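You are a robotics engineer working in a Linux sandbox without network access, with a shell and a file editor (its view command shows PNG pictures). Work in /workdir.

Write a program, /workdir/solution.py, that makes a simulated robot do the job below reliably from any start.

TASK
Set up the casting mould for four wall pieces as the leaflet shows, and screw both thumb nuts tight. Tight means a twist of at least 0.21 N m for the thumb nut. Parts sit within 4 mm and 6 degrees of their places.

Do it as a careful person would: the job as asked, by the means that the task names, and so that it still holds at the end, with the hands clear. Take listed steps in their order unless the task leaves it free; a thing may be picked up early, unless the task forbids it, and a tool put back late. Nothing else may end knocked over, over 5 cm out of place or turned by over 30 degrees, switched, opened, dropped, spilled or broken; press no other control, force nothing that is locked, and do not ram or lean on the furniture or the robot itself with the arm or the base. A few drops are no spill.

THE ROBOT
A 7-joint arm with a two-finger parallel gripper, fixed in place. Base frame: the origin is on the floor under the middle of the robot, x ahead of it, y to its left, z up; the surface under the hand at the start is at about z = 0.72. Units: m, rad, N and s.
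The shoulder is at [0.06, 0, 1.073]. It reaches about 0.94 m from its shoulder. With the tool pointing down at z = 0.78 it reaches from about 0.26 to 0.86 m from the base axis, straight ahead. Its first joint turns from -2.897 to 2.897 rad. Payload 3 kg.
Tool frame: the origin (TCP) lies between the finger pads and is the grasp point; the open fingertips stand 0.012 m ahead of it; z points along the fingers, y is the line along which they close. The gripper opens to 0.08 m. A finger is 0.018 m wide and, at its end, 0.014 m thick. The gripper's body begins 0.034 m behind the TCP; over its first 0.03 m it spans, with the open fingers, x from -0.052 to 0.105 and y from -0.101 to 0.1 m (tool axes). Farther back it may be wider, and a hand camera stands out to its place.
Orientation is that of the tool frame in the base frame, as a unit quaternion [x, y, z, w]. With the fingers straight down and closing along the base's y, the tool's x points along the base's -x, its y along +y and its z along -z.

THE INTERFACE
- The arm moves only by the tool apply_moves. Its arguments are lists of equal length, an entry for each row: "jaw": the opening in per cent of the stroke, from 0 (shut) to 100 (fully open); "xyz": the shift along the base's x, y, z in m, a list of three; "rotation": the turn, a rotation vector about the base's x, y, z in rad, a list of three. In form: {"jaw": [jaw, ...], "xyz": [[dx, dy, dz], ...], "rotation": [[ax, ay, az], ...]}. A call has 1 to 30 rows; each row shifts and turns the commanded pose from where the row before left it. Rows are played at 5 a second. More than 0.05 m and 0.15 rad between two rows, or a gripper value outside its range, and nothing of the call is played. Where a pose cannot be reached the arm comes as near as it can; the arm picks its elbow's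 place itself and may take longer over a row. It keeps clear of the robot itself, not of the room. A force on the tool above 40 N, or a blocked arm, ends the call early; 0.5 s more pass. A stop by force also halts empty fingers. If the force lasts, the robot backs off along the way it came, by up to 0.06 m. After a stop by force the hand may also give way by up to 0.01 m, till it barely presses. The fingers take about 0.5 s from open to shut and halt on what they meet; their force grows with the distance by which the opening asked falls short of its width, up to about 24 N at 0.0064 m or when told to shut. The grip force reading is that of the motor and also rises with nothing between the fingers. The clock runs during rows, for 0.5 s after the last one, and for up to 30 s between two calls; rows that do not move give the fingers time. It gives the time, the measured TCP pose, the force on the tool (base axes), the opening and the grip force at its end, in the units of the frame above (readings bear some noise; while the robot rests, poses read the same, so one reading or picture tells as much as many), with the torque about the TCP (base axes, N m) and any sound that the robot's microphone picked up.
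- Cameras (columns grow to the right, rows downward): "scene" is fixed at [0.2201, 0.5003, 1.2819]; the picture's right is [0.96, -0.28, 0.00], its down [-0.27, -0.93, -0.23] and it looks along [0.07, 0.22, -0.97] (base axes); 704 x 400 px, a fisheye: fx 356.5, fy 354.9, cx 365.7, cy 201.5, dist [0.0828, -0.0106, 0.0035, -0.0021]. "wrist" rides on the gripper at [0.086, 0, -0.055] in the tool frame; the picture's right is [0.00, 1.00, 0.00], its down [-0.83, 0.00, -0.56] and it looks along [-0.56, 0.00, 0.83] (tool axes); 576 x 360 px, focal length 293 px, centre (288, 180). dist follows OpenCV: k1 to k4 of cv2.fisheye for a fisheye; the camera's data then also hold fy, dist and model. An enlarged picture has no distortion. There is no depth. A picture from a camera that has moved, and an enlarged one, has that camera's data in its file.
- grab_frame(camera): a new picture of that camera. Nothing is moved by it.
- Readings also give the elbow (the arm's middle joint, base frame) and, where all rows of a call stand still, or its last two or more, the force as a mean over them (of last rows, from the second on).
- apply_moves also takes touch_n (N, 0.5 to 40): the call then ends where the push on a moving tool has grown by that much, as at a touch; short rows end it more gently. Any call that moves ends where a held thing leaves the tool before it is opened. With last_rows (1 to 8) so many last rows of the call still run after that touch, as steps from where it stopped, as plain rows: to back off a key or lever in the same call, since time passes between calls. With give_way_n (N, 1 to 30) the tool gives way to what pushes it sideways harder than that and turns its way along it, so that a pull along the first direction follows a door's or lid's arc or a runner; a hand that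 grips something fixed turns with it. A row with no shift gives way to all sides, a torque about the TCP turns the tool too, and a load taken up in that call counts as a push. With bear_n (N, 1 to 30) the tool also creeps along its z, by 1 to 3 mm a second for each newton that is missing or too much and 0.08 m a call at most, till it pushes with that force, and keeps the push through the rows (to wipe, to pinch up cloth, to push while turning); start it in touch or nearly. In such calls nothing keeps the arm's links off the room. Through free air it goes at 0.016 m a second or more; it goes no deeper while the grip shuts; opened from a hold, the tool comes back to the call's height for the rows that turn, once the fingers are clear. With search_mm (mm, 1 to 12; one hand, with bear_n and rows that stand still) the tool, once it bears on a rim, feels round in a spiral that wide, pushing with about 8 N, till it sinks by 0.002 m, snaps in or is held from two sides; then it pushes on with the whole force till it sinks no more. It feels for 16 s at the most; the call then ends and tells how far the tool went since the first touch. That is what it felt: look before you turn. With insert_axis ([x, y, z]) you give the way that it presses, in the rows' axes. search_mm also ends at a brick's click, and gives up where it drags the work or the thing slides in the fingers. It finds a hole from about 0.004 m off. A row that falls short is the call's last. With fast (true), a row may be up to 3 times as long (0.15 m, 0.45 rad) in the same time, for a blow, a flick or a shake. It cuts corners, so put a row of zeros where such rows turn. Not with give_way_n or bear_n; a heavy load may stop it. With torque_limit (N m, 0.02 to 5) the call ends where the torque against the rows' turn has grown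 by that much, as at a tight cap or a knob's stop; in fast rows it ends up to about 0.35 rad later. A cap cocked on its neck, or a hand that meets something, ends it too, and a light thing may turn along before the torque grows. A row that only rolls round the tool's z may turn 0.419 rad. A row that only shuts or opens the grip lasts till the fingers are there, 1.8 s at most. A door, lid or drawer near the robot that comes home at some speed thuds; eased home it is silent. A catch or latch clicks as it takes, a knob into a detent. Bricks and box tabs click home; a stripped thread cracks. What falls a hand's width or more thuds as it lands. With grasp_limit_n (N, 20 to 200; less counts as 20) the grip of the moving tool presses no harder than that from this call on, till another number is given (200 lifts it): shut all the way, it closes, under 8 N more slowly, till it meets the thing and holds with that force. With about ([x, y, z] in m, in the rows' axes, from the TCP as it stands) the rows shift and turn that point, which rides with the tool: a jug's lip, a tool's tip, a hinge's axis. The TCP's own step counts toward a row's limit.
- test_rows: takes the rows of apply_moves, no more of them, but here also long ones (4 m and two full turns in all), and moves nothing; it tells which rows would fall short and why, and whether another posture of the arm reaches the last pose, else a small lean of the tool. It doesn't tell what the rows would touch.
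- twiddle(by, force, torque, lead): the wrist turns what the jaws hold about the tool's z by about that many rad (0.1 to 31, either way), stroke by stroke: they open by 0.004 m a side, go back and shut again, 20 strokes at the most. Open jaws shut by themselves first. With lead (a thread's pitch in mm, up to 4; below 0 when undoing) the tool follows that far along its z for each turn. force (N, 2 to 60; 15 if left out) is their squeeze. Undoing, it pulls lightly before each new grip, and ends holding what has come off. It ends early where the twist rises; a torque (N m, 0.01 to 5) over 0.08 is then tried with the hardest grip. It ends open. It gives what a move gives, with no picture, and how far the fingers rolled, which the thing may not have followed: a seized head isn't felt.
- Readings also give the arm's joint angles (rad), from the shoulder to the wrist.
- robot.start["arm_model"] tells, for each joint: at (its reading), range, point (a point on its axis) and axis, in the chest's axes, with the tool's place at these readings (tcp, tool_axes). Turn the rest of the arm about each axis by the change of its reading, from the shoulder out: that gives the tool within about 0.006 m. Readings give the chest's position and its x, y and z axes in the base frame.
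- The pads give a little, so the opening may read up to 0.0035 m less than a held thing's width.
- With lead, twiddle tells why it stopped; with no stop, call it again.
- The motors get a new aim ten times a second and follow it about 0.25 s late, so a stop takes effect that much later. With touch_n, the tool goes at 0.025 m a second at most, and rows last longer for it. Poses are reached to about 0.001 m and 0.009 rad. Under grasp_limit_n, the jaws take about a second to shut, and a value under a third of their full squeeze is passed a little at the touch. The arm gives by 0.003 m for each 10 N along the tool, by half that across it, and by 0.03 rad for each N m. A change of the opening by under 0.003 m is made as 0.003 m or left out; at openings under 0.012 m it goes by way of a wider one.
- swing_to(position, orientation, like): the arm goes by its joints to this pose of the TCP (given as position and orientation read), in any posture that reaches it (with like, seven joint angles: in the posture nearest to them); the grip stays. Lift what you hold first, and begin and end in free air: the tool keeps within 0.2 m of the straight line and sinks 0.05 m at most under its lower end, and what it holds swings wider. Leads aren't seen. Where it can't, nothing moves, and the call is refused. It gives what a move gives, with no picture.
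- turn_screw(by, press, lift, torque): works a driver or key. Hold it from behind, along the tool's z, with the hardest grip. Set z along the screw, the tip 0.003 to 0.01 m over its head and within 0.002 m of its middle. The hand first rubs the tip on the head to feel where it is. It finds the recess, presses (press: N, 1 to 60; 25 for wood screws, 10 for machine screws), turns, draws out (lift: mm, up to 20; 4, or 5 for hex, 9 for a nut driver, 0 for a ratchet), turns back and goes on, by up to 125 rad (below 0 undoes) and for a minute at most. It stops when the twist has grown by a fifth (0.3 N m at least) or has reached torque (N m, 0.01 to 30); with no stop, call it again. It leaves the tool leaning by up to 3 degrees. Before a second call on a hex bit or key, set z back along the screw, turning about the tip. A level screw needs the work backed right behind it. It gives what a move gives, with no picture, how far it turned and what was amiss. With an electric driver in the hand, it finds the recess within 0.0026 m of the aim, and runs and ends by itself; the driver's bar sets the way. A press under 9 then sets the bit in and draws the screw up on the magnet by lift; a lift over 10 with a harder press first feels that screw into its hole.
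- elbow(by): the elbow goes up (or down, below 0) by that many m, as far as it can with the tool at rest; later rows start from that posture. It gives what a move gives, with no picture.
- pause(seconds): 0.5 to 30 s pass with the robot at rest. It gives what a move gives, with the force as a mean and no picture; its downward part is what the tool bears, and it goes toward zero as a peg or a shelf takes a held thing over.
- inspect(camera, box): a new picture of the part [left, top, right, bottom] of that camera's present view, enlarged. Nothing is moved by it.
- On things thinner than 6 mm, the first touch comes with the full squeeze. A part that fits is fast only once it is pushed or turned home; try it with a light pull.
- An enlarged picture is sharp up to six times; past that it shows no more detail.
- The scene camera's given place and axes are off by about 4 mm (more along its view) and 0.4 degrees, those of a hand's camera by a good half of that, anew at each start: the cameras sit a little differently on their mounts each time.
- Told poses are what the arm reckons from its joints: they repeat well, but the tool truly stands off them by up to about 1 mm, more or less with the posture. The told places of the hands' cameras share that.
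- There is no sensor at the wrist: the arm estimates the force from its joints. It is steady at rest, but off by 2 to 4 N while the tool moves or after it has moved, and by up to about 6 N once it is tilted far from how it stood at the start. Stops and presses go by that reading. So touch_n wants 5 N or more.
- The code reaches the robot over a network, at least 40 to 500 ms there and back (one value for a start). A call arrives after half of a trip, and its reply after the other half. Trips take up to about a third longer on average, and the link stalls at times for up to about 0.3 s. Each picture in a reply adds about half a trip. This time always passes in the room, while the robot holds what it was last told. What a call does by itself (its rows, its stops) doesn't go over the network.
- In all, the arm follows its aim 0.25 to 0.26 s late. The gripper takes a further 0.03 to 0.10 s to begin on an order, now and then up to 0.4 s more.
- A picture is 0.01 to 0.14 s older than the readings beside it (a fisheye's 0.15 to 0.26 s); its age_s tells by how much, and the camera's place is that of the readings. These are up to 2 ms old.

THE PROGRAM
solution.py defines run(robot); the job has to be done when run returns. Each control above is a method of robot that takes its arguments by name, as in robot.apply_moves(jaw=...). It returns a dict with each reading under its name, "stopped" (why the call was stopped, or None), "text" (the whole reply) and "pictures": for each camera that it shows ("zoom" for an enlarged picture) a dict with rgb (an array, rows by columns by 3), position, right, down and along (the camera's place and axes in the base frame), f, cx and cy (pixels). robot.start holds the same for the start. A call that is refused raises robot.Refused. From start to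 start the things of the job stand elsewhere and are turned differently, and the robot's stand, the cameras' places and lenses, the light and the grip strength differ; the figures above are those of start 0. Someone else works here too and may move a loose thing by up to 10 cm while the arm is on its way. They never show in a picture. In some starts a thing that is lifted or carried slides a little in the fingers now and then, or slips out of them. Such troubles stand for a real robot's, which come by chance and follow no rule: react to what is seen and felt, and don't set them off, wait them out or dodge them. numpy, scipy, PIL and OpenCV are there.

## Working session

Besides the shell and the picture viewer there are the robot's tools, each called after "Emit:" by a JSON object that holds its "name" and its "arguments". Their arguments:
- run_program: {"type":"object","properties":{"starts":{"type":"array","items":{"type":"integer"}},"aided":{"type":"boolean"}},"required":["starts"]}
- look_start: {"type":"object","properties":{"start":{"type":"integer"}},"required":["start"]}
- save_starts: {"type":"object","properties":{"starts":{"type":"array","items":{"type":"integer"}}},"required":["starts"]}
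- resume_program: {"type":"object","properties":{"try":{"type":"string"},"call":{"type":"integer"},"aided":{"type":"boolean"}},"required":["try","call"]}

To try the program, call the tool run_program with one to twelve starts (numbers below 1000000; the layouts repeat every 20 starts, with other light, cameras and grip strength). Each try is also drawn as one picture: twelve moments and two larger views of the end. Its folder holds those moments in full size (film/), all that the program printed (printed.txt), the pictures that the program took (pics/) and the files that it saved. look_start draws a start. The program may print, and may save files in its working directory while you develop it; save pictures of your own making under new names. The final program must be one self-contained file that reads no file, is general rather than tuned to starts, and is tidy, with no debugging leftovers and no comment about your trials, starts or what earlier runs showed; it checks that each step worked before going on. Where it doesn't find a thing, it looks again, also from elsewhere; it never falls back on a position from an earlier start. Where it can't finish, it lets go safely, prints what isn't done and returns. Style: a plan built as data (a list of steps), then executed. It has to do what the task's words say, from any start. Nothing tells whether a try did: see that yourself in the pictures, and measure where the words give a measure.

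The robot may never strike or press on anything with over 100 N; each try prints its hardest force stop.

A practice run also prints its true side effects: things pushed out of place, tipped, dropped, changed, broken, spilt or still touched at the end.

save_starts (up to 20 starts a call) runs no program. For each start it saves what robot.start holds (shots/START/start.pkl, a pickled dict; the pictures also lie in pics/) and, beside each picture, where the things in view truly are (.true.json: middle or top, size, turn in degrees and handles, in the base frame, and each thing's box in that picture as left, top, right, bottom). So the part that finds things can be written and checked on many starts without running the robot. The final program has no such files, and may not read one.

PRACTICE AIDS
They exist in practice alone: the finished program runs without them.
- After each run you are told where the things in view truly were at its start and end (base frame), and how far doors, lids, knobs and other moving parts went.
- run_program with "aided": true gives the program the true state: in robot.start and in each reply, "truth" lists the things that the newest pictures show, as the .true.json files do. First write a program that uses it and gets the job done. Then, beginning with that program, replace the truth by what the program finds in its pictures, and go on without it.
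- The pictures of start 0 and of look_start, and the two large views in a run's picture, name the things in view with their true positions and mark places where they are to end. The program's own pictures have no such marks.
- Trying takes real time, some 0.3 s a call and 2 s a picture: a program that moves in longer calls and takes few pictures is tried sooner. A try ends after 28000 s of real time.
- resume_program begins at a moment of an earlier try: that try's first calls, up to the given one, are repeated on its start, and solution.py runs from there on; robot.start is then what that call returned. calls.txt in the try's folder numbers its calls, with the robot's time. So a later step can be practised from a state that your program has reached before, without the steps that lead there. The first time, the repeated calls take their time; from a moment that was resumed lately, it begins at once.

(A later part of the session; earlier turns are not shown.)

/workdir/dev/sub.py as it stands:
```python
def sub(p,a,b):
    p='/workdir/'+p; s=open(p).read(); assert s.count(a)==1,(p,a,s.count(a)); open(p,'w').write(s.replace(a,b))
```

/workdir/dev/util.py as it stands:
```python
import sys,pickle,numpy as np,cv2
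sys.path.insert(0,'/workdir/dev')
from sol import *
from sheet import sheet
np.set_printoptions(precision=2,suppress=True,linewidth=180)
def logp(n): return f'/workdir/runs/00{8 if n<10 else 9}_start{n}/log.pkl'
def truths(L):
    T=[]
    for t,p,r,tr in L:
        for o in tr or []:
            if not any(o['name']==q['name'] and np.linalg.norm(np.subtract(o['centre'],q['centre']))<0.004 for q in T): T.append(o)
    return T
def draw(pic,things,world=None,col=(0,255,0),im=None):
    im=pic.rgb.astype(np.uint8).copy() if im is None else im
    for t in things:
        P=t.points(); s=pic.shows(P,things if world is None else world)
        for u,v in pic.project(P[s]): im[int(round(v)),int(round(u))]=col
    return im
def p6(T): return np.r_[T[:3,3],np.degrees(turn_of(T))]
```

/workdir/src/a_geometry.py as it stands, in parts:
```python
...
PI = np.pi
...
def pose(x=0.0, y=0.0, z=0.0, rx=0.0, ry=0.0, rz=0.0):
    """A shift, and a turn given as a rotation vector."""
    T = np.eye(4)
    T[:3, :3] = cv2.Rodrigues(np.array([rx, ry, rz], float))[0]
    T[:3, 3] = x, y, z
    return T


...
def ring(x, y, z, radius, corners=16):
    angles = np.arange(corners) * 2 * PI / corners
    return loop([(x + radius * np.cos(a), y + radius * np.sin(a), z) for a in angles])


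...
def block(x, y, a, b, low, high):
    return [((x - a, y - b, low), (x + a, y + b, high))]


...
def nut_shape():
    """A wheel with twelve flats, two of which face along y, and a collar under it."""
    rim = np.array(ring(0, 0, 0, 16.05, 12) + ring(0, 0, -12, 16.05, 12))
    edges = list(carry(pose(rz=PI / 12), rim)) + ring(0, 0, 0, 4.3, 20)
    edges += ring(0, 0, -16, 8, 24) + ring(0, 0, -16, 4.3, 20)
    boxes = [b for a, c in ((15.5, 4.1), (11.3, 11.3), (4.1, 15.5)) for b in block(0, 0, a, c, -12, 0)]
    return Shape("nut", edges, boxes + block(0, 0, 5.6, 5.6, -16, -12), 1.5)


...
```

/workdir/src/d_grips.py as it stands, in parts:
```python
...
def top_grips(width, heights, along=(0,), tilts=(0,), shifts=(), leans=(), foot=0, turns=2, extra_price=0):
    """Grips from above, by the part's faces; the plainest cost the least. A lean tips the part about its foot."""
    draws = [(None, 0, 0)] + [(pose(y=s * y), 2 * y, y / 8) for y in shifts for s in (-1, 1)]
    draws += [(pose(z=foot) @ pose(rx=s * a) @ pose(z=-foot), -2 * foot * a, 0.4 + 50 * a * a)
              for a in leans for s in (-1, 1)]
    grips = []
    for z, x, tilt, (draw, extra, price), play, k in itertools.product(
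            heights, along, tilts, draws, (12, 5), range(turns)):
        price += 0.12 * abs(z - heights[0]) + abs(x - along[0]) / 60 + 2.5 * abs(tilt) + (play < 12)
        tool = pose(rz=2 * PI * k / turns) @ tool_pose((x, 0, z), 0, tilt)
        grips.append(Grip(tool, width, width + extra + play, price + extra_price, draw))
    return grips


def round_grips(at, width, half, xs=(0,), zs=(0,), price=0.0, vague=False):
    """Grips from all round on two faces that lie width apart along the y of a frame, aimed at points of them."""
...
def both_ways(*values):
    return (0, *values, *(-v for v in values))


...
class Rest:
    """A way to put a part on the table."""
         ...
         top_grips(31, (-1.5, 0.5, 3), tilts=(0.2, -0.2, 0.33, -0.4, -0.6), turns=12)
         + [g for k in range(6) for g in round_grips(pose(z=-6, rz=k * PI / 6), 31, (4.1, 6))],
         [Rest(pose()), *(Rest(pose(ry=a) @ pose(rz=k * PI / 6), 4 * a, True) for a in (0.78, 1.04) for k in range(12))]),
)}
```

```bash
cd /workdir && cat src/g_job.py
```

```text
# ---------------------------------------------------------------- the job

NUT_SET, NUT_TIGHT = 99.5, 92.0          # the nut's top over the base: on the stud's tip, and on the bar
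TORQUE = 0.3                             # N m
NUDGES = [(0, 0), (0, 0), (1, 0), (-1, 0), (0, 0.8), (0, -0.8)]   # of the aim, go by go, for a part that jams


class Job(Scout):
    """Carries the parts; the methods that take a step are the plan's actions."""

    def __init__(self, robot):
        super().__init__(robot)
        self.errand = Carry()            # what is being done with the held part
        self.fumbles = 0                 # how many goes have failed since it was taken

    # ---- choosing

    def next_carry(self, name, seat):
        """The best move for the next part of a kind; parts that lie about come first."""
        supply = self.supply(name)
        loose = [part for part in supply if len(self.group_of(part)) == 1]
        best = self.best_move(loose, seat)
        return best if best.cost < 30 or loose == supply else self.best_move(supply, seat)

    def checked(self, choose):
        """The first carry that a chooser gives and that the arm can really make."""
        self.untwist()
        for _ in range(8):
            errand = choose()
            if not errand.part or errand.cost > 50:
                break
            stops = [errand.grip.approach(errand.part), errand.place @ errand.grip.tool][bool(self.held):]
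            poses = [self.arm.aim]
            for stop in stops:
                poses += sum(self.route(poses[-1], stop), [])
                if not self.arm.can_follow(poses):
                    self.shunned.append((stop, 50))
                    break
            else:
                break
        return errand

    def future(self, name):
        """The table as it will be when the bar or the nuts are due."""
        scene = copy.copy(self)
        scene.stock = [group[:1] for group in self.stock]
        scene.mould = self.mould[:1] + [Thing(KINDS[step.part].shape, self.base @ step.seat)
                                        for step in PLAN if step.action == "set_in" and step.part != name]
        return scene

    # ---- taking and putting down

    def seize(self, errand):
        """Closes the fingers on a part."""
        part, grip, name = errand.part, errand.grip, errand.part.shape.name
        group, sighted = self.group_of(part), part.pose
        self.hints, self.target = [part.pose, errand.place], grip.approach(part)
        self.arm.opening = grip.opening
        self.travel(way_up(self.target, 28))
        if not self.pinpoint(part):
            if len(group) > 1:
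                self.sight(group)
            if near(part.pose, sighted, 4, 0.05):
                self.mislay(part, "is not where it was")
        if not near(part.pose, sighted, 8, 0.2):
            raise Setback(f"the {name} has moved")
        over = way_up(grip.approach(part), 22)
        self.go(over, 10)
        self.arm.settle(over)
        if self.arm.move(way_up(self.arm.aim, -22), 4, touch_n=10) and not near(self.arm.pose, grip.approach(part), 2, 1):
            self.shunned.append((self.target, 4))
            self.mislay(part, "can't be reached as it was seen")
        self.arm.grip(0)
        if self.arm.gap < 5 or abs(self.arm.gap - grip.width + 1.2) > 3.5 and not grip.vague:
            self.arm.grip(grip.opening)
            self.shunned.append((self.target, 4))
            self.mislay(part, "was missed by the fingers")
        self.remove(part)
        miss = inv(grip.approach(part)) @ self.arm.pose
        self.held, self.errand, self.fumbles = part, errand, 0
        self.grip = Grip(grip.tool @ pose(miss[0, 3], 0, miss[2, 3], ry=turn_of(miss)[1]),
                         grip.width, grip.width + RELEASE_PLAY, vague=grip.vague)

    def take(self, errand):
        self.seize(errand)
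        self.go(way_up(self.arm.aim, 25), 6)

    def feel(self, pictures):
        """Measures how the held part sits in the fingers. Tells whether it could."""
        part, tool, pivot = self.held, pictures[0].tool, self.grip.tool
        found = []
        for spans in (dict(y=(1, 0.5)), dict(x=(6, 1), y=(0.7, 0.7), z=(6, 1), ry=(0.12, 0.02)),
                      dict(x=(18, 2), z=(14, 2), ry=(0.6, 0.04))):
            part.pose = tool @ inv(pivot)
            scan([part], pictures, [part], pivot, **spans)
            score = fit([part], pictures, [part], (3, 1, 3, 0.005, 0.08, 0.01), pivot=pivot)
            found.append((score - 0.02 * len(found), part.pose))
        score, part.pose = max(found, key=lambda option: option[0])
        if score > 0.35:
            self.grip = replace(self.grip, tool=inv(part.pose) @ tool)
        return score > 0.35

    def let_go(self):
        part, self.held = self.held, None
        part.pose = self.arm.pose @ inv(self.grip.tool)
        self.arm.grip(self.grip.opening)
        return part

    def retreat(self, part, distance):
        """Draws the opened fingers off a part."""
        if self.arm.move(way_up(self.arm.aim, distance), 10):
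            self.mislay(part, "may have been brushed by the hand")

    def put_down(self):
        """Lays the held part on the table, as its errand says."""
        place, rest = self.errand.place, self.errand.rest
        self.target = place @ self.grip.tool
        self.travel(raised(self.target, 75))
        known = not self.grip.vague and self.feel(self.arm.look(self.held.points()))
        goal = raised(place, self.release_height(place, self.grip, self.world(), 12) + 0.5) @ self.grip.tool
        self.go(raised(goal, 35), 8, touch_n=12)
        self.arm.move(goal, 3, touch_n=10)
        self.check_move()
        short = (self.arm.pose - goal)[2, 3] > 3
        if short and known and self.fumbles < len(NUDGES) + 2:
            self.balk(f"the {self.held.shape.name} doesn't get down to the table")
        part = self.let_go()
        self.hints = [place]
        self.retreat(part, 60)
        if short or rest.topples or not known:
            self.mislay(part, "has to be looked at again")
        part.pose = KINDS[part.shape.name].righted(place)
        self.stock.append([part])

    def lay_aside(self, onward):
        """Puts the held part down wherever its grip allows; onward tells what it costs to take it from there."""
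        self.errand = self.checked(lambda: self.best_detour(self.held, onward, np.inf, self.grip))
        if not self.errand.part:
            raise Trouble(f"there is no room to put the {self.held.shape.name} down")
        self.put_down()

    def fetch(self, step):
        """Ends with a part in the fingers, held so that it can be set in."""
        seat = self.base @ step.seat
        if self.held and (self.errand.rest or self.fumbles >= len(NUDGES)):
            self.lay_aside(self.onward(self.held, seat))
        for _ in range(4):
            if self.held:
                return
            errand = self.checked(lambda: self.next_carry(step.part, seat))
            if not errand.part:
                raise Trouble(f"there is no way to take a {step.part} to its seat")
            self.take(errand)
            if errand.rest:
                self.put_down()
        if not self.held:
            raise Setback(f"the {step.part} doesn't come to lie handily")

    # ---- setting in

    def align(self, step):
        """Brings the held part right over its seat. Returns its place in the base's frame."""
        kind = KINDS[step.part]
        cost, place = self.best_place(kind, self.base @ step.seat, self.grip, self.world())
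        if cost == np.inf:
            self.refuse("can't be set in as it is held")
        seat, self.target = inv(self.base) @ place, place @ self.grip.tool
        goal = raised(self.target, kind.entry + 14)
        if near(self.arm.aim, goal, 60, 0.3):
            self.go(raised(self.arm.aim, max(0, (goal - self.arm.aim)[2, 3])), 8)
            self.go(goal, 8)
        else:
            self.travel(goal)
        for _ in range(4):
            pictures, world = self.arm.look(self.held.points()), self.world() + [self.held]
            if not self.feel(pictures):
                raise Setback(f"the {step.part} doesn't look right in the fingers")
            scan(self.mould, pictures[:1], world, x=(3, 1), y=(3, 1))
            if fit(self.mould, pictures, world, (1.5, 1.5, 1, 0.002, 0.002, 0.006)) < 0.45:
                raise Setback("the mould doesn't look as it should")
            if self.best_place(kind, self.base @ step.seat, self.grip, self.world())[0] == np.inf:
                self.refuse("has turned too far in the fingers")
            goal = self.base @ pose(*NUDGES[self.fumbles], kind.entry + 7) @ seat @ self.grip.tool
            close = near(raised(goal, (self.arm.pose - goal)[2, 3]), self.arm.pose, 2.5, 0.03)
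            self.go(goal, 6)
            self.arm.settle(goal)
            if close:
                return seat
        raise Setback(f"the {step.part} doesn't come to rest over its seat")

    def refuse(self, why):
        """Has the held part laid aside and taken anew."""
        self.fumbles = len(NUDGES)
        raise Setback(f"the {self.held.shape.name} {why}")

    def lower(self, seat, height, step):
        """Lowers the held part till it touches or is this high over its seat. Returns how far it fell short."""
        goal = raised(self.base @ seat, height) @ self.grip.tool
        for _ in range(2):
            stopped = self.arm.move(raised(self.arm.aim, (goal - self.arm.pose)[2, 3]), step, touch_n=10)
            self.check_move()
            short = (self.arm.pose - goal)[2, 3]
            if not stopped or short < 1.5:
                break
        return short

    def offset_from_seat(self, part, seat):
        """Looks at a part in the mould. Returns its pose relative to its seat, or None if it isn't there."""
        part.pose = self.base @ seat
        world = self.world() + [part]
        pictures = self.arm.look(part.points())
        fit(self.mould, pictures, world, (1.5, 1.5, 1, 0.002, 0.002, 0.006))
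        part.pose = raised(self.base @ seat, 12)
        scan([part], pictures, world, y=(1, 1), z=(14, 1), rz=(0.24 * (part.shape is NUT), 0.08))
        if fit([part], pictures, world, (0.1, 0.5, 3, 0.01, 0.02, 0.2 if part.shape is NUT else 0.02)) < 0.4:
            return None
        return inv(self.base @ seat) @ part.pose

    def found_on(self, step, distance, angle):
        """A part of the supply that lies on the step's seat already, and its place in the base's frame."""
        for part, place in itertools.product(self.supply(step.part), KINDS[step.part].places(step.seat)):
            if near(part.pose, self.base @ place, distance, angle):
                return part, place
        return None, None

    def back_off(self):
        """Gets the hand clear after a go that has failed."""
        self.fumbles += 1
        if self.arm.aim[2, 3] < self.table + 220:
            self.arm.move(way_up(self.arm.aim, 40), 8)

    def give_up(self):
        """Leaves the hand empty and clear of everything."""
        for _ in range(3):
            if self.held:
                with contextlib.suppress(Setback, Trouble):
                    self.back_off()
                    self.lay_aside(lambda part: 0)
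        if self.held:
            self.arm.move(raised(self.arm.aim, self.table - self.held.lowest()), 3, touch_n=10)
            self.let_go()
        self.rise(250)

    # ---- the plan's actions

    def map_table(self, step):
        self.survey()

    def make_room(self, step):
        """Lays a part elsewhere if that is easier now than when the mould stands."""
        if self.held:
            self.lay_aside(self.future(step.part).onward(self.held))
        for part in self.supply(step.part):
            future = self.future(step.part)
            later = future.best_move([part])
            limit = later.cost + 1.5 * bool(later.rest)
            errand = self.checked(lambda: self.best_detour(part, future.onward(part), limit))
            if errand.part:
                self.take(errand)
                self.put_down()

    def set_in(self, step):
        """Fetches a part, sets it into the mould and sees that it sits."""
        part, seat = self.found_on(step, 2.5, 0.05)
        if not part:
            self.fetch(step)
            seat = self.align(step)
            height = self.release_height(self.base @ seat, self.grip, self.world(), KINDS[step.part].slack) + 0.3
            if self.lower(seat, height, 3) > 2:
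                self.balk(f"the {step.part} doesn't go in")
            part = self.let_go()
            self.hints = [self.base @ seat]
            self.retreat(part, 55 - height)
            offset = self.offset_from_seat(part, seat)
            if offset is None or not near(offset, np.eye(4), 3, 0.06):
                self.mislay(part, "doesn't sit")
        self.remove(part)
        part.pose = self.base @ seat
        self.mould.append(part)

    def screw_on(self, step):
        """Fetches a nut, sets it on its stud and screws it tight."""
        nut, seat = self.found_on(step, 10, 0.3)
        if nut and norm((nut.pose - self.base @ seat)[:2, 3]) < 2.5:
            nut.pose = pose(*(self.base @ seat)[:2, 3], nut.pose[2, 3], rz=yaw_of(nut.pose))
            errand = self.best_carry(nut, self.world(nut), nut.pose)
            if not errand.part:
                raise Trouble("there is no way to take hold of the nut on its stud")
            self.seize(errand)
        else:
            self.fetch(step)
            seat = self.align(step)
            if norm(self.grip.tool[:2, 3]) > 2.5 or tilt_of(self.grip.tool) > 0.07:
                self.refuse("is not held straight")
            if self.lower(seat, 0, 1.5) > 3.5:
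                self.balk("the nut doesn't go on")
        nut, self.held = self.held, None
        self.hints = [self.base @ seat]
        tight = any("rose to the torque" in self.arm.twiddle(by=25, force=20, torque=TORQUE, lead=1.25)["text"]
                    for _ in range(6))
        self.retreat(nut, 40)
        offset = self.offset_from_seat(nut, raised(seat, NUT_TIGHT - NUT_SET))
        if not tight or offset is None or norm(offset[:3, 3]) > 2.5:
            self.mislay(nut, "doesn't sit tight on the bar")
        self.mould.append(nut)

    def withdraw(self, step):
        """Takes the hand away, and sees from there that the mould is whole."""
        whole = np.concatenate([part.points() for part in self.mould])
        pictures = self.view(self.vantage(self.base[:3, 3] + [0, 0, 50], 320), whole)
        if self.clearance(self.arm.pose) < 25:
            raise Setback("the hand is not clear")
        if fit(self.mould, pictures, self.world(), (1.5, 1.5, 1, 0.002, 0.002, 0.006)) < 0.45:
            raise Setback("the mould doesn't look as it should")


@dataclass(frozen=True, eq=False)
class Step:
    words: str
    action: str
    part: str = ""
    seat: np.ndarray = None              # in the base's frame


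PLAN = [
    Step("find the kit", "map_table"),
    Step("lay the clamp bar ready", "make_room", "bar"),
    Step("lay the thumb nuts ready", "make_room", "nut"),
    Step("set the far side into its slot", "set_in", "side", pose(0, SLOT_Y, 50, rz=PI)),
    Step("set the near side into its slot", "set_in", "side", pose(0, -SLOT_Y, 50)),
    *(Step(f"set plate {n} into its grooves", "set_in", "plate", pose(x, 0, 50) @ ACROSS)
      for n, x in enumerate((0, -36, 36, -72, 72), 1)),
    *(Step(f"hang cage {n} in its notches", "set_in", "cage", pose(x, 0, 64) @ ACROSS)
      for n, x in enumerate((-54, -18, 18, 54), 1)),
    Step("lay the clamp bar on the studs", "set_in", "bar", pose(0, 0, 76)),
    Step("screw the left thumb nut tight", "screw_on", "nut", pose(-STUD_X, 0, NUT_SET)),
    Step("screw the right thumb nut tight", "screw_on", "nut", pose(STUD_X, 0, NUT_SET)),
    Step("take the hand away", "withdraw"),
]
GOES = 16


def perform(job, step):
    job.shunned = []
    for _ in range(GOES):
        try:
            job.recover()
            return getattr(job, step.action)(step)
        except Setback as setback:
            print(f"{step.words}: {setback}")
            job.back_off()
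    raise Trouble(f"{GOES} goes have failed")


def run(robot):
    job = Job(robot)
    for number, step in enumerate(PLAN):
        try:
            perform(job, step)
        except (Trouble, robot.Refused) as trouble:
            job.give_up()
            print(f"Stopped, as {trouble}. Not done: {'; '.join(s.words for s in PLAN[number:])}.")
            return
    print("The mould is set up and both thumb nuts are tight.")
```

```bash
cd /workdir && ls dev runs && for f in mk.sh build.sh sub.py summ.py state.py t_plan.py t_dbg.py t_nut.py z_log.py z_inject.py; do echo "=== $f"; cat dev/$f; done
```

```text
dev:
build.sh
cal0.pkl
cal1.pkl
dropsheet.py
explore_head.py
geo.py
lay.pkl
layouts.py
m1.py
m2.py
m3.py
meas.py
mk.sh
sheet.py
show_survey.py
showfit.py
showrec.py
sol.py
state.py
states.pkl
sub.py
summ.py
t_cal.py
t_clut.py
t_dbg.py
t_hunt.py
t_lay.py
t_map.py
t_nut.py
t_plan.py
t_rel.py
t_search.py
t_states.py
t_sv.py
util.py
z_drop.py
z_inject.py
z_log.py
z_probe.py
z_survey.py

runs:
002_start1
003_start3
004_start0
005_start0
006_start0
007_start0
008_start0
008_start1
008_start2
008_start3
008_start4
008_start5
008_start6
008_start7
008_start8
008_start9
009_start10
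009_start11
009_start12
009_start13
009_start14
009_start15
009_start16
009_start17
009_start18
009_start19
010_start0
010_start6
011_start0
011_start16
011_start4
011_start6
011_start8
011_start9
012_start0
013_start0
013_start1
014_start2
014_start3
014_start4
014_start5
014_start6
014_start7
015_start0
016_start12
016_start4
016_start5
016_start7
016_start8
016_start9
017_start10
017_start11
017_start13
017_start14
017_start15
017_start16
017_start17
017_start18
017_start19
017_start21
017_start23
017_start26
018_start16
019_start0
019_start2
019_start5
019_start9
020_start13
020_start16
020_start18
020_start7
=== mk.sh
#!/bin/sh
# mk.sh            : logging build;   mk.sh SEED 'dict(side=..)' : with drop injection
cd /workdir; dev/build.sh; cat dev/sol.py dev/z_log.py > solution.py
if [ -n "$1" ]; then echo "SEED=$1; CHANCE=$2" >> solution.py; cat dev/z_inject.py >> solution.py; fi
python -c "import sys; sys.path.insert(0,'dev'); import sol"
=== build.sh
#!/bin/sh
cd /workdir; cat src/[a-y]_*.py > ${1:-dev/sol.py}
=== sub.py
def sub(p,a,b):
    p='/workdir/'+p; s=open(p).read(); assert s.count(a)==1,(p,a,s.count(a)); open(p,'w').write(s.replace(a,b))
=== summ.py
import sys,glob,re,numpy as np,collections
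S=collections.defaultdict(list); stats='-s' in sys.argv
for pre in [a for a in sys.argv[1:] if a!='-s']:
  for run in sorted(glob.glob(f'/workdir/runs/{pre}*')):
    L=open(run+'/log.txt').read().split('\n'); step='';notes=[];part=''
    for l in L:
        w=l.split()
        if len(w)<3: continue
        if w[1]=='STEP': step=' '.join(w[2:]); part=next((p for p in('side','plate','cage','bar','nut') if p in step),'')
        if w[1]=='fit' and w[2] not in('discover','find_leaflet'):
            m=re.search(r'fit (\w+) ([a-z ]+) \d+ ([\d.]+) at .* d (.*)',l); S[f'{m[1]} {m[2]}'].append(float(m[3]))
        if w[1]=='offset_from_seat' and w[2]!='None':
            v=[float(x) for x in w[2:9] if x!='/']; S[f'dz {part}'].append(v[2]); S[f'dxy {part}'].append(np.hypot(*v[:2])); S[f'tilt {part}'].append(np.hypot(*v[3:5]))
        if w[1]=='lower': S[f'short {part}'].append(float(w[5]))
        if w[1] in('INJECT','CRASH','REFUSED','swing_to'): notes.append(l[:60])
        if w[1]=='!!' and 'is set up' not in l: notes.append(w[0]+' '+(l.split(': ',1)[1][:70] if 'Stopped' not in l else l[:100]))
        if w[1]=='recognise': notes.append(f'{w[0]} rec{w[4]} {w[6]}')
        if w[1]=='test_rows' and 'fall short' in l: notes.append(l[:110])
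        if w[1]=='checked' and 'DETOUR' in l: notes.append(f'{w[0]} detour {w[2]} {w[3]}'+(' vague' if 'vague' in l else '')+(' topples' if 'topples' in l else ''))
    print(run.split('/')[-1],re.sub(r'\.\d+','',L[-2][:60]),' ; '.join(notes))
if stats:
  for k in sorted(S): v=np.array(S[k]); print(f'{k}: n{len(v)} {v.min():.2f} {np.median(v):.2f} {v.max():.2f}',end=' | ')
=== state.py
from showfit import *
class R:
    start={'orientation':[0,1,0,0],'position':[0.4,0.1,1.0],'finger_gap':0.08,'joint angles':[0.2]*7}
def jobfrom(name):
    run=rundir(name); D=pickle.load(open(run+'/fits.pkl','rb'))
    d=[d for d in D if d['who']=='discover'][0]
    _,pics,w=load(run,d); job=Job(R); job.arm.lens=pics[0].lens
    job.mould=w[:1]; job.table=job.base[2,3]-20; job.find_leaflet(pics)
    for n in ("plate","cage","side","bar","nut","nut"): job.stock.append(job.discover(kit(n),pics))
    job.find_clutter(pics)
    return job,pics
def things(L):
    out=[Thing(SH[n],T) for n,T in L]
    return out
def state(job):
    tw=lambda w:[(t.shape.name,t.pose) for t in w]
    return dict(table=job.table,mould=tw(job.mould),stock=[tw(g) for g in job.stock],scenery=tw(job.scenery),clutter=job.clutter,area=job.area,lens=job.arm.lens.pose)
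def jobat(d):
    job=Job(R); job.table=d['table']; job.mould=things(d['mould']); job.stock=[things(g) for g in d['stock']]
    job.scenery=[Thing(k[0],T) for k,(n,T) in zip(KITS['leaflet'],d['scenery'])]; job.clutter=d['clutter']; job.area=d['area']; job.arm.lens.pose=d['lens']
    return job
def s6(T): return ' '.join(f'{v:.0f}' for v in T[:3,3])+' / '+' '.join(f'{v:.0f}' for v in np.degrees(turn_of(T)))
def carrytext(s,r):
    if not r.part: return 'none'
    g=r.grip
    return f'{r.part.shape.name} {r.cost:.1f} grip '+s6(g.tool@DOWN)+f' w {g.width:.0f} o {g.opening:.0f} tilt {tilt_of(g.approach(r.part)):.2f}'+(' draw' if g.draw is not None else '')+(' vague' if g.vague else '')+(' DETOUR '+s6(inv(s.base)@r.place)+(' topples' if r.rest.topples else '') if r.rest else '')
=== t_plan.py
from state import *
import time
S=pickle.load(open('states.pkl','rb'))
def land(job,e):
    job.remove(e.part); e.part.pose=KINDS[e.part.shape.name].righted(e.place); job.stock.append([e.part])
for n in map(int,sys.argv[1:]):
    job=jobat(S[n]); t0=time.time(); out=[]; costs=[]
    for step in PLAN:
        if step.action=='make_room':
            for part in job.supply(step.part):
                f=job.future(step.part); c=f.best_move([part]).cost; e=job.best_detour(part,f.onward(part),c)
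                if e.part: out.append(f'room {c:.1f}: '+carrytext(job,e)); land(job,e)
        elif step.seat is not None:
            for k in range(3):
                e=job.next_carry(step.part,job.base@step.seat)
                if e.cost>4.5 or e.rest: out.append(step.words[:22]+': '+carrytext(job,e))
                if not e.rest: break
                land(job,e)
            costs.append(e.cost)
            if not e.part: break
            job.remove(e.part); e.part.pose=e.place; job.mould.append(e.part)
    print(n,f'{time.time()-t0:.0f}s',' '.join(f'{c:.1f}' for c in costs),*out,sep='\n    ' if 0 else ' | ',flush=True)
=== t_dbg.py
from state import *
import time
def planstate(name,call): return jobat([h for h in pickle.load(open(rundir(name)+'/hunts.pkl','rb')) if h['kind']=='plan' and h['call']>=call][0])
if __name__=='__main__':
    job=planstate(sys.argv[1],int(sys.argv[2])); name=sys.argv[3]
    seat=job.base@[s for s in PLAN if s.part==name and s.seat is not None][0].seat
    for part in job.supply(name):
        if len(job.group_of(part))>1: continue
        print('part',s6(inv(job.base)@part.pose),'room',job.room(part,job.world(part)))
        kind=KINDS[name]; w=job.world(part); n=0; ok=[]
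        for g in kind.grips+kind.other_grips:
            tool=g.approach(part)
            if tilt_of(tool)<MOST_TILT:
                n+=1; ok.append((job.grip_cost(part,g,w),-min(job.hand_room(tool,g.opening,w+[part])),g))
        ok.sort(key=lambda o:o[:2]); print(n,'grips,',sum(o[0]<np.inf for o in ok),'feasible')
        for c,r,g in ok[:4]: print('  ',round(c,1),s6(g.tool@DOWN),g.width,g.opening,f'tilt {tilt_of(g.approach(part)):.2f}',np.round(job.hand_room(g.approach(part),g.opening,w+[part]),1))
        _bs=job.best_spot
        def bs(part,grip,rest,drop,onward):
            r=_bs(part,grip,rest,drop,onward); print('   spot',s6(grip.tool@DOWN),'rest',s6(rest.turn),round(drop),round(r[0],1)); return r
        job.best_spot=bs; t=time.time(); print(carrytext(job,job.best_move([part],seat)),time.time()-t)
=== t_nut.py
from state import *
import os
if not os.path.exists('/tmp/nutpics.pkl'):
    out=[]
    for run in sorted(glob.glob('/workdir/runs/01[3467]_*')+glob.glob('/workdir/runs/020*')):
        D=pickle.load(open(run+'/fits.pkl','rb')); last=None; used=set()
        L=open(run+'/log.txt').read()
        for d in D:
            if d['things'][0][0]!='nut': continue
            if d['who']=='pinpoint': last=d; continue
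            if d['who']=='feel' and last is not None and last['things'][0][1][2,2]>0.9:
                th,pics,w=load(run,d); th0,pics0,w0=load(run,last); last=None
                if tilt_of(pics[0].tool)<0.05 and tilt_of(pics0[0].tool)<0.05: out.append((run[-11:],d['call'],[(p.rgb.astype(np.uint8),p.f,p.centre,p.told,p.fingers.pose,g) for p,(c,g) in zip(pics,d['pics'])],d['lens'],th[0].pose))
    pickle.dump(out,open('/tmp/nutpics.pkl','wb'))
def mk(t,lens):
    p=Picture.__new__(Picture); p.rgb=t[0].astype(np.float32); p.size=np.array(p.rgb.shape[1::-1]); p.f,p.centre,p.told=t[1:4]; p.tool=t[4]; p.fingers=Thing(fingers(round(t[5])),t[4]); p.lens=Thing(None,lens); return p
data=[(n,c,[mk(t,lens) for t in P],T) for n,c,P,lens,T in pickle.load(open('/tmp/nutpics.pkl','rb'))]
def nut(R=16.05,h=12,r=4.3,bottom=True,hole=True):
    rim=np.array(ring(0,0,0,R,12)+(ring(0,0,-h,R,12) if bottom else []))
    edges=list(carry(pose(rz=PI/12),rim))+(ring(0,0,0,r,20) if hole else [])
    k=R/16.05
    boxes=[b for a,c in((15.5,4.1),(11.3,11.3),(4.1,15.5)) for b in block(0,0,a*k,c*k,-h,0)]
    return Shape('nut',edges,boxes,1.5)
def trial(sh,freedom=(3,1,3,0.005,0.08,0.01),show=False):
    R=[]
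    for n,c,pics,T in data:
        t=Thing(sh,T); tool=pics[0].tool; s=fit([t],pics,[t],freedom,pivot=inv(T)@tool)
        o=inv(tool)@t.pose; R.append([*o[:3,3],np.degrees(np.arcsin(o[0,2])),s])
    R=np.array(R)
    if show: print(R[:,[0,2,3]].T.round(1))
    return f'med {np.median(R,0)} mad {1.48*np.median(abs(R-np.median(R,0)),0)}'
if __name__=='__main__':
    print(len(data)); print(trial(nut(),show=True))
    for k in (dict(h=11.5),dict(h=11),dict(R=15.9),dict(R=15.75),dict(R=15.9,h=11.5),dict(bottom=False),dict(hole=False),dict(r=4.5),dict(r=4.1)): print(k,trial(nut(**k)))
=== z_log.py


# ======== development logging
import sys, time, pickle, traceback
_log=open('log.txt','w'); _calls=[0]; _dumps=[]; _hunts=[]; _job=[None]
def _w(*a): print(f'[{_calls[0]}]',*a,file=_log,flush=True)
def _p6(T): return ' '.join(f'{v:.1f}' for v in T[:3,3])+' / '+' '.join(f'{v:.1f}' for v in np.degrees(turn_of(T)))
class _Robot:
    def __init__(s,r): s._r=r; s.start=r.start; s.Refused=r.Refused
    def __getattr__(s,n):
        f=getattr(s._r,n)
        def g(**k):
            try: r=f(**k)
            except s.Refused as e: _w('REFUSED',n,str(e)[:300]); raise
            _calls[0]+=1
            for p in (r.get('pictures') or {}).values(): p['call']=_calls[0]
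            if n=='test_rows': _w('    test_rows',r['text'][:200].replace('\n',' | '))
            elif n not in('grab_frame','inspect'):
                extra=[l for l in r['text'].split('\n') if l.split(':')[0] not in('clock','position','orientation','wrist_force','mean force','torque','finger_gap','grasp_force','joint angles','elbow','chest position','chest axes') and 'joints allow' not in l]
                _w('   ',n,len(k.get('jaw',[])),{a:b for a,b in k.items() if a not in('jaw','xyz','rotation','position','orientation','like')} or '',f"t{r.get('clock')}",r.get('position'),'F',r.get('wrist_force'),'gap',r.get('finger_gap'),'q1',r['joint angles'][0],' | '.join(extra))
            return r
        return g
_Pinit=Picture.__init__
def _pi(s,data,gap,lens): _Pinit(s,data,gap,lens); s.call=data.get('call'); s.gap=gap
Picture.__init__=_pi
_fit=fit
def _tw(w): return [(t.shape.name,t.pose) for t in w]
def fit(things,pictures,world,*a,**k):
    before=things[0].pose; s=_fit(things,pictures,world,*a,**k); who=sys._getframe(1).f_code.co_name
    if who!='recognise' and (who not in('calibrate',) or len(pictures)>3):
        _w('  fit',who,things[0].shape.name,len(things),f'{s:.2f}','at',_p6(things[0].pose),'d',_p6(inv(before)@things[0].pose))
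        _dumps.append(dict(who=who,score=s,call=_calls[0],lens=pictures[0].lens.pose,pics=[(p.call,p.gap) for p in pictures],before=before,things=_tw(things),world=_tw(world)))
    return s
def _trace(cls,name,show):
    f=getattr(cls,name)
    def g(s,*a,**k):
        t=time.process_time(); r=f(s,*a,**k); _w(' ',name,show(s,a,r),f'({time.process_time()-t:.1f}s)'); return r
    setattr(cls,name,g)
def _state(s): return dict(call=_calls[0],table=s.table,mould=_tw(s.mould),stock=[_tw(g) for g in s.stock],scenery=_tw(s.scenery),clutter=s.clutter,area=s.area,lens=s.arm.lens.pose)
def _carry(s,r):
    if not r.part: return 'none'
    g=r.grip
    return f'{r.part.shape.name} {r.cost:.2f} from '+_p6(inv(s.base)@r.part.pose)+' grip '+_p6(g.tool@DOWN)+f' w {g.width:.0f} open {g.opening:.0f} tilt {tilt_of(g.approach(r.part)):.2f}'+(' draw' if g.draw is not None else '')+(' vague' if g.vague else '')+(' DETOUR '+_p6(inv(s.base)@r.place)+(' topples' if r.rest.topples else '') if r.rest else '')
def _chk(s,a,r): _hunts.append(dict(_state(s),kind='plan')); return _carry(s,r)
def _rec(s,a,r):
    _hunts.append(dict(_state(s),kind='rec',name=a[0].name,pics=[(p.call,p.gap) for p in a[1]],centre=a[2],reach=a[3],hints=list(a[4]),credit=r[0],pose=r[1] and r[1].pose))
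    return f'{a[0].name} reach {a[3]} credit {r[0]:.2f} '+(_p6(r[1].pose) if r[1] else '')
_trace(Scout,'calibrate',lambda s,a,r:_p6(s.base)+' lens '+_p6(s.arm.lens.pose))
_trace(Job,'checked',_chk)
_trace(Scout,'recognise',_rec)
_trace(Job,'feel',lambda s,a,r:f'{s.held.shape.name} {r} grip '+_p6(s.grip.tool@DOWN))
_trace(Job,'lower',lambda s,a,r:f'height {a[1]} short {r:.1f}')
_trace(Job,'offset_from_seat',lambda s,a,r:'None' if r is None else _p6(r))
_trace(Arm,'settle',lambda s,a,r:_p6(inv(a[0])@s.pose))
_perform=perform
def perform(job,step): _job[0]=job; _w('STEP',step.words); return _perform(job,step)
_print=print
def print(*a,**k):
    if 'file' not in k: _print(f'[{_calls[0]}]','!!',*a,file=_log,flush=True); _print(f'[{_calls[0]}]',*a)
    else: _print(*a,**k)
_run=run
def run(robot):
    t=time.time()
    try: _run(_Robot(robot))
    except Exception: _w('CRASH',traceback.format_exc()); raise
    finally: pickle.dump(_dumps,open('fits.pkl','wb')); pickle.dump(_hunts,open('hunts.pkl','wb')); _w('real',time.time()-t,'cpu',time.process_time())
=== z_inject.py

# ======== development: let parts fall on purpose
_rng=[None]; _fuse=[None]; _left=[3]
_seize=Job.seize
def _sz(s,errand):
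    _seize(s,errand)
    if _rng[0] is None: _rng[0]=np.random.default_rng(int(abs(s.base[0,3])*1e3)+SEED)
    r=_rng[0]; _fuse[0]=None
    if _left[0] and r.random()<CHANCE[errand.part.shape.name]:
        _fuse[0]=r.uniform(12,150) if r.random()<0.75 else r.uniform(150,450)
Job.seize=_sz
_follow=Arm.follow
def _fl(s,poses,**o):
    job=_job[0]
    if job.held and _fuse[0] is not None and not o:
        way=np.r_[0,np.cumsum([norm((b-a)[:3,3]) for a,b in zip(poses,poses[1:])])]
        if way[-1]>_fuse[0]:
            k=int(np.searchsorted(way,_fuse[0])); _fuse[0]=None; _left[0]-=1
            rows=s.rows(poses[:k+1]+[poses[k]]); rows['jaw'][-1]=min(100,(job.grip.width+5)/0.8)
            s.note(s.robot.apply_moves(**rows)); s.aim=s.pose; _w('INJECT',job.held.shape.name,'tool over table',round(s.pose[2,3]-job.table))
            s.opening=job.grip.width+5; _follow(s,line(s.aim,way_up(s.aim,12),6)); s.grip(0)
            return 'the held thing left the tool'
        _fuse[0]-=way[-1]
    return _follow(s,poses,**o)
Arm.follow=_fl
```

View /workdir/start0/pics/000_scene.png

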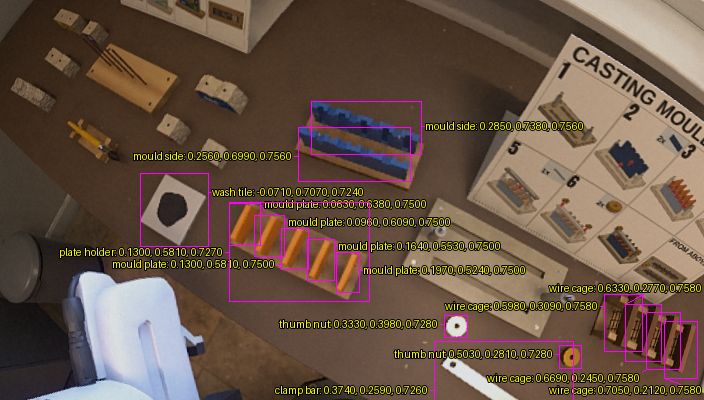

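```bash
cd /workdir && cat dev/showfit.py dev/showrec.py dev/t_hunt.py; python dev/summ.py 020; grep -n "twiddle" runs/020_start7/log.txt | head; cat shots/0/pics/*scene*.true.json 2>/dev/null | head -c 1500
```

```text
from util import *
import json,glob
from PIL import Image
SH={s.name:s for k in KITS.values() for s,p in k}; SH['leaflet']=KITS['leaflet'][1][0]
def loadpic(run,call,gap,lens):
    calls=[int(l.split()[0]) for l in open(run+'/calls.txt') if l.split()[-1] in('grab_frame','inspect')]
    files=sorted((f for f in glob.glob(f'{run}/pics/*.png') if not f.split('/')[-1].startswith('000')),key=lambda f:int(f.split('/')[-1].split('_')[0]))
    f=files[calls.index(call)]; d=json.load(open(f[:-4]+'.json')); d['rgb']=np.array(Image.open(f).convert('RGB'))
    return Picture(d,gap,lens)
def load(run,d):
    lens=Thing(None,d['lens']); pics=[loadpic(run,c,g,lens) for c,g in d['pics']]
    things=[Thing(SH[n],T) for n,T in d['things']]
    world=[next((t for t in things if np.allclose(t.pose,T)),None) or Thing(SH[n],T) for n,T in d['world']]
    return things,pics,world
def rundir(s): return f'/workdir/runs/{s}' if glob.glob(f'/workdir/runs/{s}') else sorted(glob.glob(f'/workdir/runs/{s}*'))[-1]
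if __name__=='__main__':
    run=rundir(sys.argv[1]); D=pickle.load(open(run+'/fits.pkl','rb')); ims=[];lab=[]
    for a in sys.argv[2:]:
        c,_,who=a.partition(':')
        for d in D:
            if d['call']==int(c) and who in d['who']+d['things'][0][0]:
                things,pics,world=load(run,d)
                for p in pics[-2:]:
                    im=p.rgb.astype(np.uint8).copy()
                    for m in marks_of(things,[p],world,1.5):
                        for (u,v),miss in zip(p.project(carry(things[0].pose,m.points)),m.misses):
                            cv2.circle(im,(int(round(u)),int(round(v))),1,(0,255,0) if miss<1 else (255,0,0),-1)
                    ims.append(im);lab.append(f"{c} {d['who']} {d['things'][0][0]} {d['score']:.2f}")
    sheet(ims,'/tmp/s.png',min(3,len(ims)) if len(ims)!=4 else 2,lab)
from state import *
def recs(name): return [h for h in pickle.load(open(rundir(name)+'/hunts.pkl','rb')) if h['kind']=='rec']
def recpics(name,h):
    lens=Thing(None,h['lens']); return [loadpic(rundir(name),c,g,lens) for c,g in h['pics']]
if __name__=='__main__':
    ims=[];lab=[]; name=sys.argv[1]
    for h in recs(name):
        if str(h['call']) in sys.argv[2:]:
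            job=jobat(h); t=[Thing(SH[h['name']],h['pose'])] if h['pose'] is not None else []
            for p in recpics(name,h)[:3]:
                ims.append(draw(p,t,job.world()+t)); lab.append(f"{h['call']} {h['credit']:.2f}")
    sheet(ims,'/tmp/s2.png',3,lab)
from dropsheet import *
import time
def credit(t,pics,world,table):
    s=fit([t],pics,world+[t],(4,4,4,0.1,0.1,0.1),(3,2,1.2,0.8))
    room=min([t.lowest()-table]+[t.distance(o) for o in world])
    e=evidence(t,pics,masks,world); return e*max(0,1-0.08*max(0,abs(room)-1.5)),s,room
ims=[];lab=[]
for name in sys.argv[1:]:
    found=[]
    for i,d in enumerate(drops(name)):
        t0=time.time(); sh=SH[d['name']]; world=d['things']+found; pics=d['pics']
        for t in world:
            if t.shape.name=='side holder' and not hasattr(t,'fixed'): t.pose=t.pose@ACROSS; t.fixed=1
        masks=[unexplained(p,world) for p in pics]; G=guess_poses(sh,pics,masks,d['table'],d['at'],250)
        if sh is NUT:
            for rest in(pose(z=16),pose(rx=PI)):
                for h in(0,13,20):
                    G+=[at@rest for s,at in search([Thing(sh,rest)],pics,d['table']+h,d['at'],250,[0,PI/12],1.5,3) if s>0.4]
        t1=time.time(); R=[]
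        for k,g in enumerate(G):
            t=Thing(sh,g); R.append((credit(t,pics,world,d['table']),k,t))
        R.sort(key=lambda r:-r[0][0]); 
        if not R: print(name,i,'none'); continue
        t=R[0][2]; other=[r for r in R if norm(r[2].middle()-t.middle())>4][:1]
        print(name[-2:],i,d['name'],np.round(R[0][0],2),'k',R[0][1],t.middle().round(),'z',t.pose[2,:3],'next',other and np.round(other[0][0],2),f'{t1-t0:.1f}s {time.time()-t1:.1f}s')
        found.append(t); p=pics[1]; im=draw(p,[t],world+[t]); u,v=p.project(t.middle()); u=int(np.clip(u,110,466)); v=int(np.clip(v,90,270))
        ims.append(im[v-90:v+90,u-110:u+110]); lab.append(f"{name[-2:]} {i} {R[0][0][0]:.2f}")
sheet(ims,'/tmp/s.png',7,lab)
020_start13 [390] real 685 cpu 88 [290] the bar doesn't go in ; [320] the nut has slipped out ; [330] rec150 8.53 ; [339] rec150 8.45
020_start16 [402] real 760 cpu 93 [42]     swing_to 0  t70.0 [0.5848, 0.1968, 1.0497] F [-0.6, ; [46] detour nut 4.01 ; [341] the nut is not held straight ; [343] detour nut 2.50
020_start18 [482] real 772 cpu 209 [88] the side doesn't go in ; [99] the side doesn't go in ; [126] the plate has slipped out ; [136] rec150 4.15 ; [179] the plate doesn't go in ; [191] the plate doesn't go in ; [203] the plate doesn't go in ; [212] the plate doesn't go in ; [220] the plate doesn't go in ; [233] the plate doesn't go in ; [235] detour plate 4.90 ; [259] the plate doesn't go in ; [271] the plate doesn't go in ; [285] the plate doesn't go in ; [295] the plate doesn't go in ; [305] the mould doesn't look as it should ; [317] the plate doesn't go in ; [319] detour plate 5.03 ; [337] the plate has slipped out ; [347] rec150 4.23 ; [356] rec150 5.23 ; [358] detour plate 22.85 topples ; [375] the plate has to be looked at again ; [386] rec150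 4.91 ; [388] detour plate 22.80 topples ; [402] the plate has to be looked at again ; [413] rec150 5.02 ; [415] detour plate 15.18 ; [433]     swing_to 0  t775.4 [0.1627, 0.5511, 1.0506] F [0.5 ; [435] detour plate 7.46 ; [471] the plate doesn't go in ; [474] detour plate 3.14 ; [482] [482] !! Stopped, as 16 goes have failed. Not done: set plate 2 into its grooves; set plate 3 into i
020_start7 [875] real 1132 cpu 191 [277] detour bar 9.98 ; [339] the nut doesn't sit tight on the bar ; [349] rec150 0.06 ; [349] rec280 6.20 ; [358] rec150 6.45 ; [365] the nut is not where it was ; [377] rec150 6.08 ; [386] rec150 8.45 ; [410] detour nut 22.24 topples ; [428] the nut has to be looked at again ; [439] rec150 5.70 ; [441] detour nut 22.22 topples ; [456] the nut has to be looked at again ; [467] rec150 6.08 ; [469] detour nut 22.21 topples ; [485] the nut has to be looked at again ; [497] rec150 5.99 ; [499] detour nut 21.88 topples ; [514] the nut has to be looked at again ; [525] rec150 6.20 ; [527] detour nut 22.21 topples ; [543] the nut has to be looked at again ; [555] rec150 5.95 ; [557] detour nut 22.19 topples ; [573] the nut has to be looked at again ; [584] rec150 6.03 ; [586] detour nut 21.89 topples ; [603] the nut has to be looked at again ; [615] rec150 6.12 ; [617] detour nut 21.89 topples ; [632] the nut has to be looked at again ; [643] rec150 6.08 ; [645] detour nut 22.23 topples ; [661] the nut has to be looked at again ; [673] rec150 6.16 ; [675] detour nut 22.23 topples ; [690] the nut has to be looked at again ; [701] rec150 6.32 ; [703] detour nut 22.24 topples ; [720] the nut has to be looked at again ; [728]     swing_to 0  t1394.0 [0.6023, -0.1378, 1.0506] F [- ; [734] rec150 5.58 ; [736] detour nut 22.23 topples ; [755] the nut has to be looked at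 again ; [766] rec150 5.99 ; [768] detour nut 21.92 topples ; [786] the nut has to be looked at again ; [798] rec150 5.87 ; [800] detour nut 22.25 topples ; [815] the nut has to be looked at again ; [826] rec150 6.03 ; [828] detour nut 21.92 topples ; [844] the nut has to be looked at again ; [856] rec150 5.91 ; [858] detour nut 21.93 topples ; [873] the nut has to be looked at again ; [875] [875] !! Stopped, as 16 goes have failed. Not done: screw the right thumb nut tight; take the hand a
456:[331]     twiddle 0 {'by': 25, 'force': 20, 'torque': 0.3, 'lead': 1.25} t542.6 [0.5112, 0.1359, 0.8571] F [0.4, -0.7, 1.7] gap 0.0 q1 0.688 heard: thud | fingers rolled: 3.142 | strokes: 2 | stopped: the grip shut on nothing
457:[332]     twiddle 0 {'by': 25, 'force': 20, 'torque': 0.3, 'lead': 1.25} t544.6 [0.5112, 0.1358, 0.8571] F [0.4, -0.7, 1.7] gap 0.0 q1 0.688 fingers rolled: 0.0 | strokes: 0 | stopped: the jaws are shut, and hold nothing
458:[333]     twiddle 0 {'by': 25, 'force': 20, 'torque': 0.3, 'lead': 1.25} t546.7 [0.5112, 0.1358, 0.8571] F [0.5, -0.6, 1.6] gap 0.0 q1 0.688 fingers rolled: 0.0 | strokes: 0 | stopped: the jaws are shut, and hold nothing
459:[334]     twiddle 0 {'by': 25, 'force': 20, 'torque': 0.3, 'lead': 1.25} t548.8 [0.5112, 0.1359, 0.8571] F [0.4, -0.6, 1.7] gap 0.0 q1 0.688 fingers rolled: 0.0 | strokes: 0 | stopped: the jaws are shut, and hold nothing
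460:[335]     twiddle 0 {'by': 25, 'force': 20, 'torque': 0.3, 'lead': 1.25} t550.8 [0.5112, 0.1359, 0.8571] F [0.5, -0.7, 1.6] gap 0.0 q1 0.688 fingers rolled: 0.0 | strokes: 0 | stopped: the jaws are shut, and hold nothing
461:[336]     twiddle 0 {'by': 25, 'force': 20, 'torque': 0.3, 'lead': 1.25} t552.9 [0.5112, 0.1358, 0.8571] F [0.3, -0.7, 1.8] gap 0.0 q1 0.688 fingers rolled: 0.0 | strokes: 0 | stopped: the jaws are shut, and hold nothing
520:[403]     twiddle 0 {'by': 25, 'force': 20, 'torque': 0.3, 'lead': 1.25} t732.3 [0.5197, 0.144, 0.8349] F [-0.4, 1.2, 2.4] gap 0.0445 q1 1.052 fingers rolled: 18.85 | strokes: 7
521:[404]     twiddle 0 {'by': 25, 'force': 20, 'torque': 0.3, 'lead': 1.25} t793.6 [0.5198, 0.1441, 0.8333] F [-0.5, -0.6, 2.2] gap 0.0445 q1 1.077 fingers rolled: 15.708 | strokes: 6
522:[405]     twiddle 0 {'by': 25, 'force': 20, 'torque': 0.3, 'lead': 1.25} t835.2 [0.5198, 0.1439, 0.833] F [-0.1, 1.3, 3.8] gap 0.0442 q1 0.379 fingers rolled: 4.206 | strokes: 5 | stopped: the twist at the wrist rose to the torque asked for
{"time_s": 0.0, "things": [{"name": "mould side", "centre": [0.256, 0.699, 0.756], "size": [0.176, 0.012, 0.062], "yaw": -37.0, "tilt": 0, "foot_top_z": [0.725, 0.787], "box": [298, 127, 410, 181]}, {"name": "mould side", "centre": [0.285, 0.738, 0.756], "size": [0.176, 0.012, 0.062], "yaw": 143.0, "tilt": 0, "foot_top_z": [0.725, 0.787], "box": [311, 101, 421, 154]}, {"name": "mould plate", "centre": [0.063, 0.638, 0.75], "size": [0.01, 0.059, 0.05], "yaw": -40.0, "tilt": 0, "foot_top_z": [0.725, 0.775], "box": [229, 203, 260, 245]}, {"name": "mould plate", "centre": [0.096, 0.609, 0.75], "size": [0.01, 0.059, 0.05], "yaw": -40.0, "tilt": 0, "foot_top_z": [0.725, 0.775], "box": [254, 215, 284, 256]}, {"name": "mould plate", "centre":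 [0.13, 0.581, 0.75], "size": [0.01, 0.059, 0.05], "yaw": -40.0, "tilt": 0, "foot_top_z": [0.725, 0.775], "box": [281, 228, 308, 269]}, {"name": "mould plate", "centre": [0.164, 0.553, 0.75], "size": [0.01, 0.059, 0.05], "yaw": -40.0, "tilt": 0, "foot_top_z": [0.725, 0.775], "box": [307, 239, 334, 280]}, {"name": "mould plate", "centre": [0.197, 0.524, 0.75], "size": [0.01, 0.059, 0.05], "yaw": -40.0, "tilt": 0, "foot_top_z": [0.725, 0.775], "box": [336, 252, 359, 292]}, {"name": "wire cage", "centre": [0.598, 0.309, 0.758], "size": [0.012, 0.084, 0.059], "yaw": -42.0, "tilt": 0, "foot_top_z": [0.729, 0.788], "box": [604, 294, 642, 351]}, {"name": "wire cage", "centre": [0.633, 0.277, 0.758], "size": [0.012, 0.084, 0.059], "yaw": -42.0, "tilt": 0
```

```bash
cd /workdir/dev && cat > /tmp/e.py <<'E'
from sub import sub
sub('src/a_geometry.py','ring(0, 0, -12, 16.05, 12))','ring(0, 0, -11, 16.05, 12))')
sub('src/a_geometry.py','block(0, 0, a, c, -12, 0)]','block(0, 0, a, c, -11, 0)]')
sub('src/a_geometry.py','block(0, 0, 5.6, 5.6, -16, -12)','block(0, 0, 5.6, 5.6, -16, -11)')
sub('src/d_grips.py','price += 0.12 * abs(z - heights[0]) + abs(x - along[0]) / 60 + 2.5 * abs(tilt) + (play < 12)','price += (z - heights[0]) * (3 + z - heights[0]) / 25 + abs(x - along[0]) / 60 + 2.5 * abs(tilt) + (play < 12)')
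sub('src/d_grips.py','round_grips(pose(z=-6, rz=k * PI / 6), 31, (4.1, 6))],','round_grips(pose(z=-5.5, rz=k * PI / 6), 31, (4.1, 5.5), zs=both_ways(4, 8))],')
sub('src/d_grips.py','''[Rest(pose()), *(Rest(pose(ry=a) @ pose(rz=k * PI / 6), 4 * a, True) for a in (0.78, 1.04) for k in range(12))]),''','''[Rest(pose()), *(Rest(pose(ry=PI / 2) @ pose(rz=k * PI / 6), 7) for k in range(12))]),''')
E
PYTHONPATH=. python /tmp/e.py; ./build.sh; python t_dbg.py 020_start7 410 nut; python t_dbg.py 020_start18 137 plate; python showrec.py 020_start18 136 347
```

```text
part -112 -203 -21 / -106 -144 1 room -0.520946544164417
4176 grips, 299 feasible
   1.4 3 0 -16 / -178 0 -23 31 43 tilt 0.25 [28.1  1.5]
   1.5 2 1 -16 / -43 160 6 31 43 tilt 0.26 [25.6  1.4]
   1.6 3 0 -16 / 0 165 0 31 43 tilt 0.25 [16.8  1.5]
   1.7 2 -1 -16 / 169 -45 22 31 43 tilt 0.25 [28.1  1.7]
   spot 3 0 -16 / -178 0 -23 rest 0 0 0 / -177 -27 -0 0 0.4
nut 22.3 grip 3 0 -16 / -178 0 -23 w 31 o 43 tilt 0.25 DETOUR 196 38 -21 / -140 -112 0 topples 1.1145477294921875
part -55 7 29 / 4 -92 -39 room 0.3611835751626131
2752 grips, 0 feasible
   inf 19 12 -25 / 30 110 110 50 56 tilt 0.56 [17.3 -1. ]
   inf 19 12 -25 / -88 24 -24 50 56 tilt 0.56 [17.3 -1. ]
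   inf 12 7 -25 / 52 91 91 50 56 tilt 0.04 [ 0.6 -1.1]
   inf 12 7 -25 / -81 47 -47 50 56 tilt 0.04 [ 0.6 -1.1]
none 5.940009593963623
```

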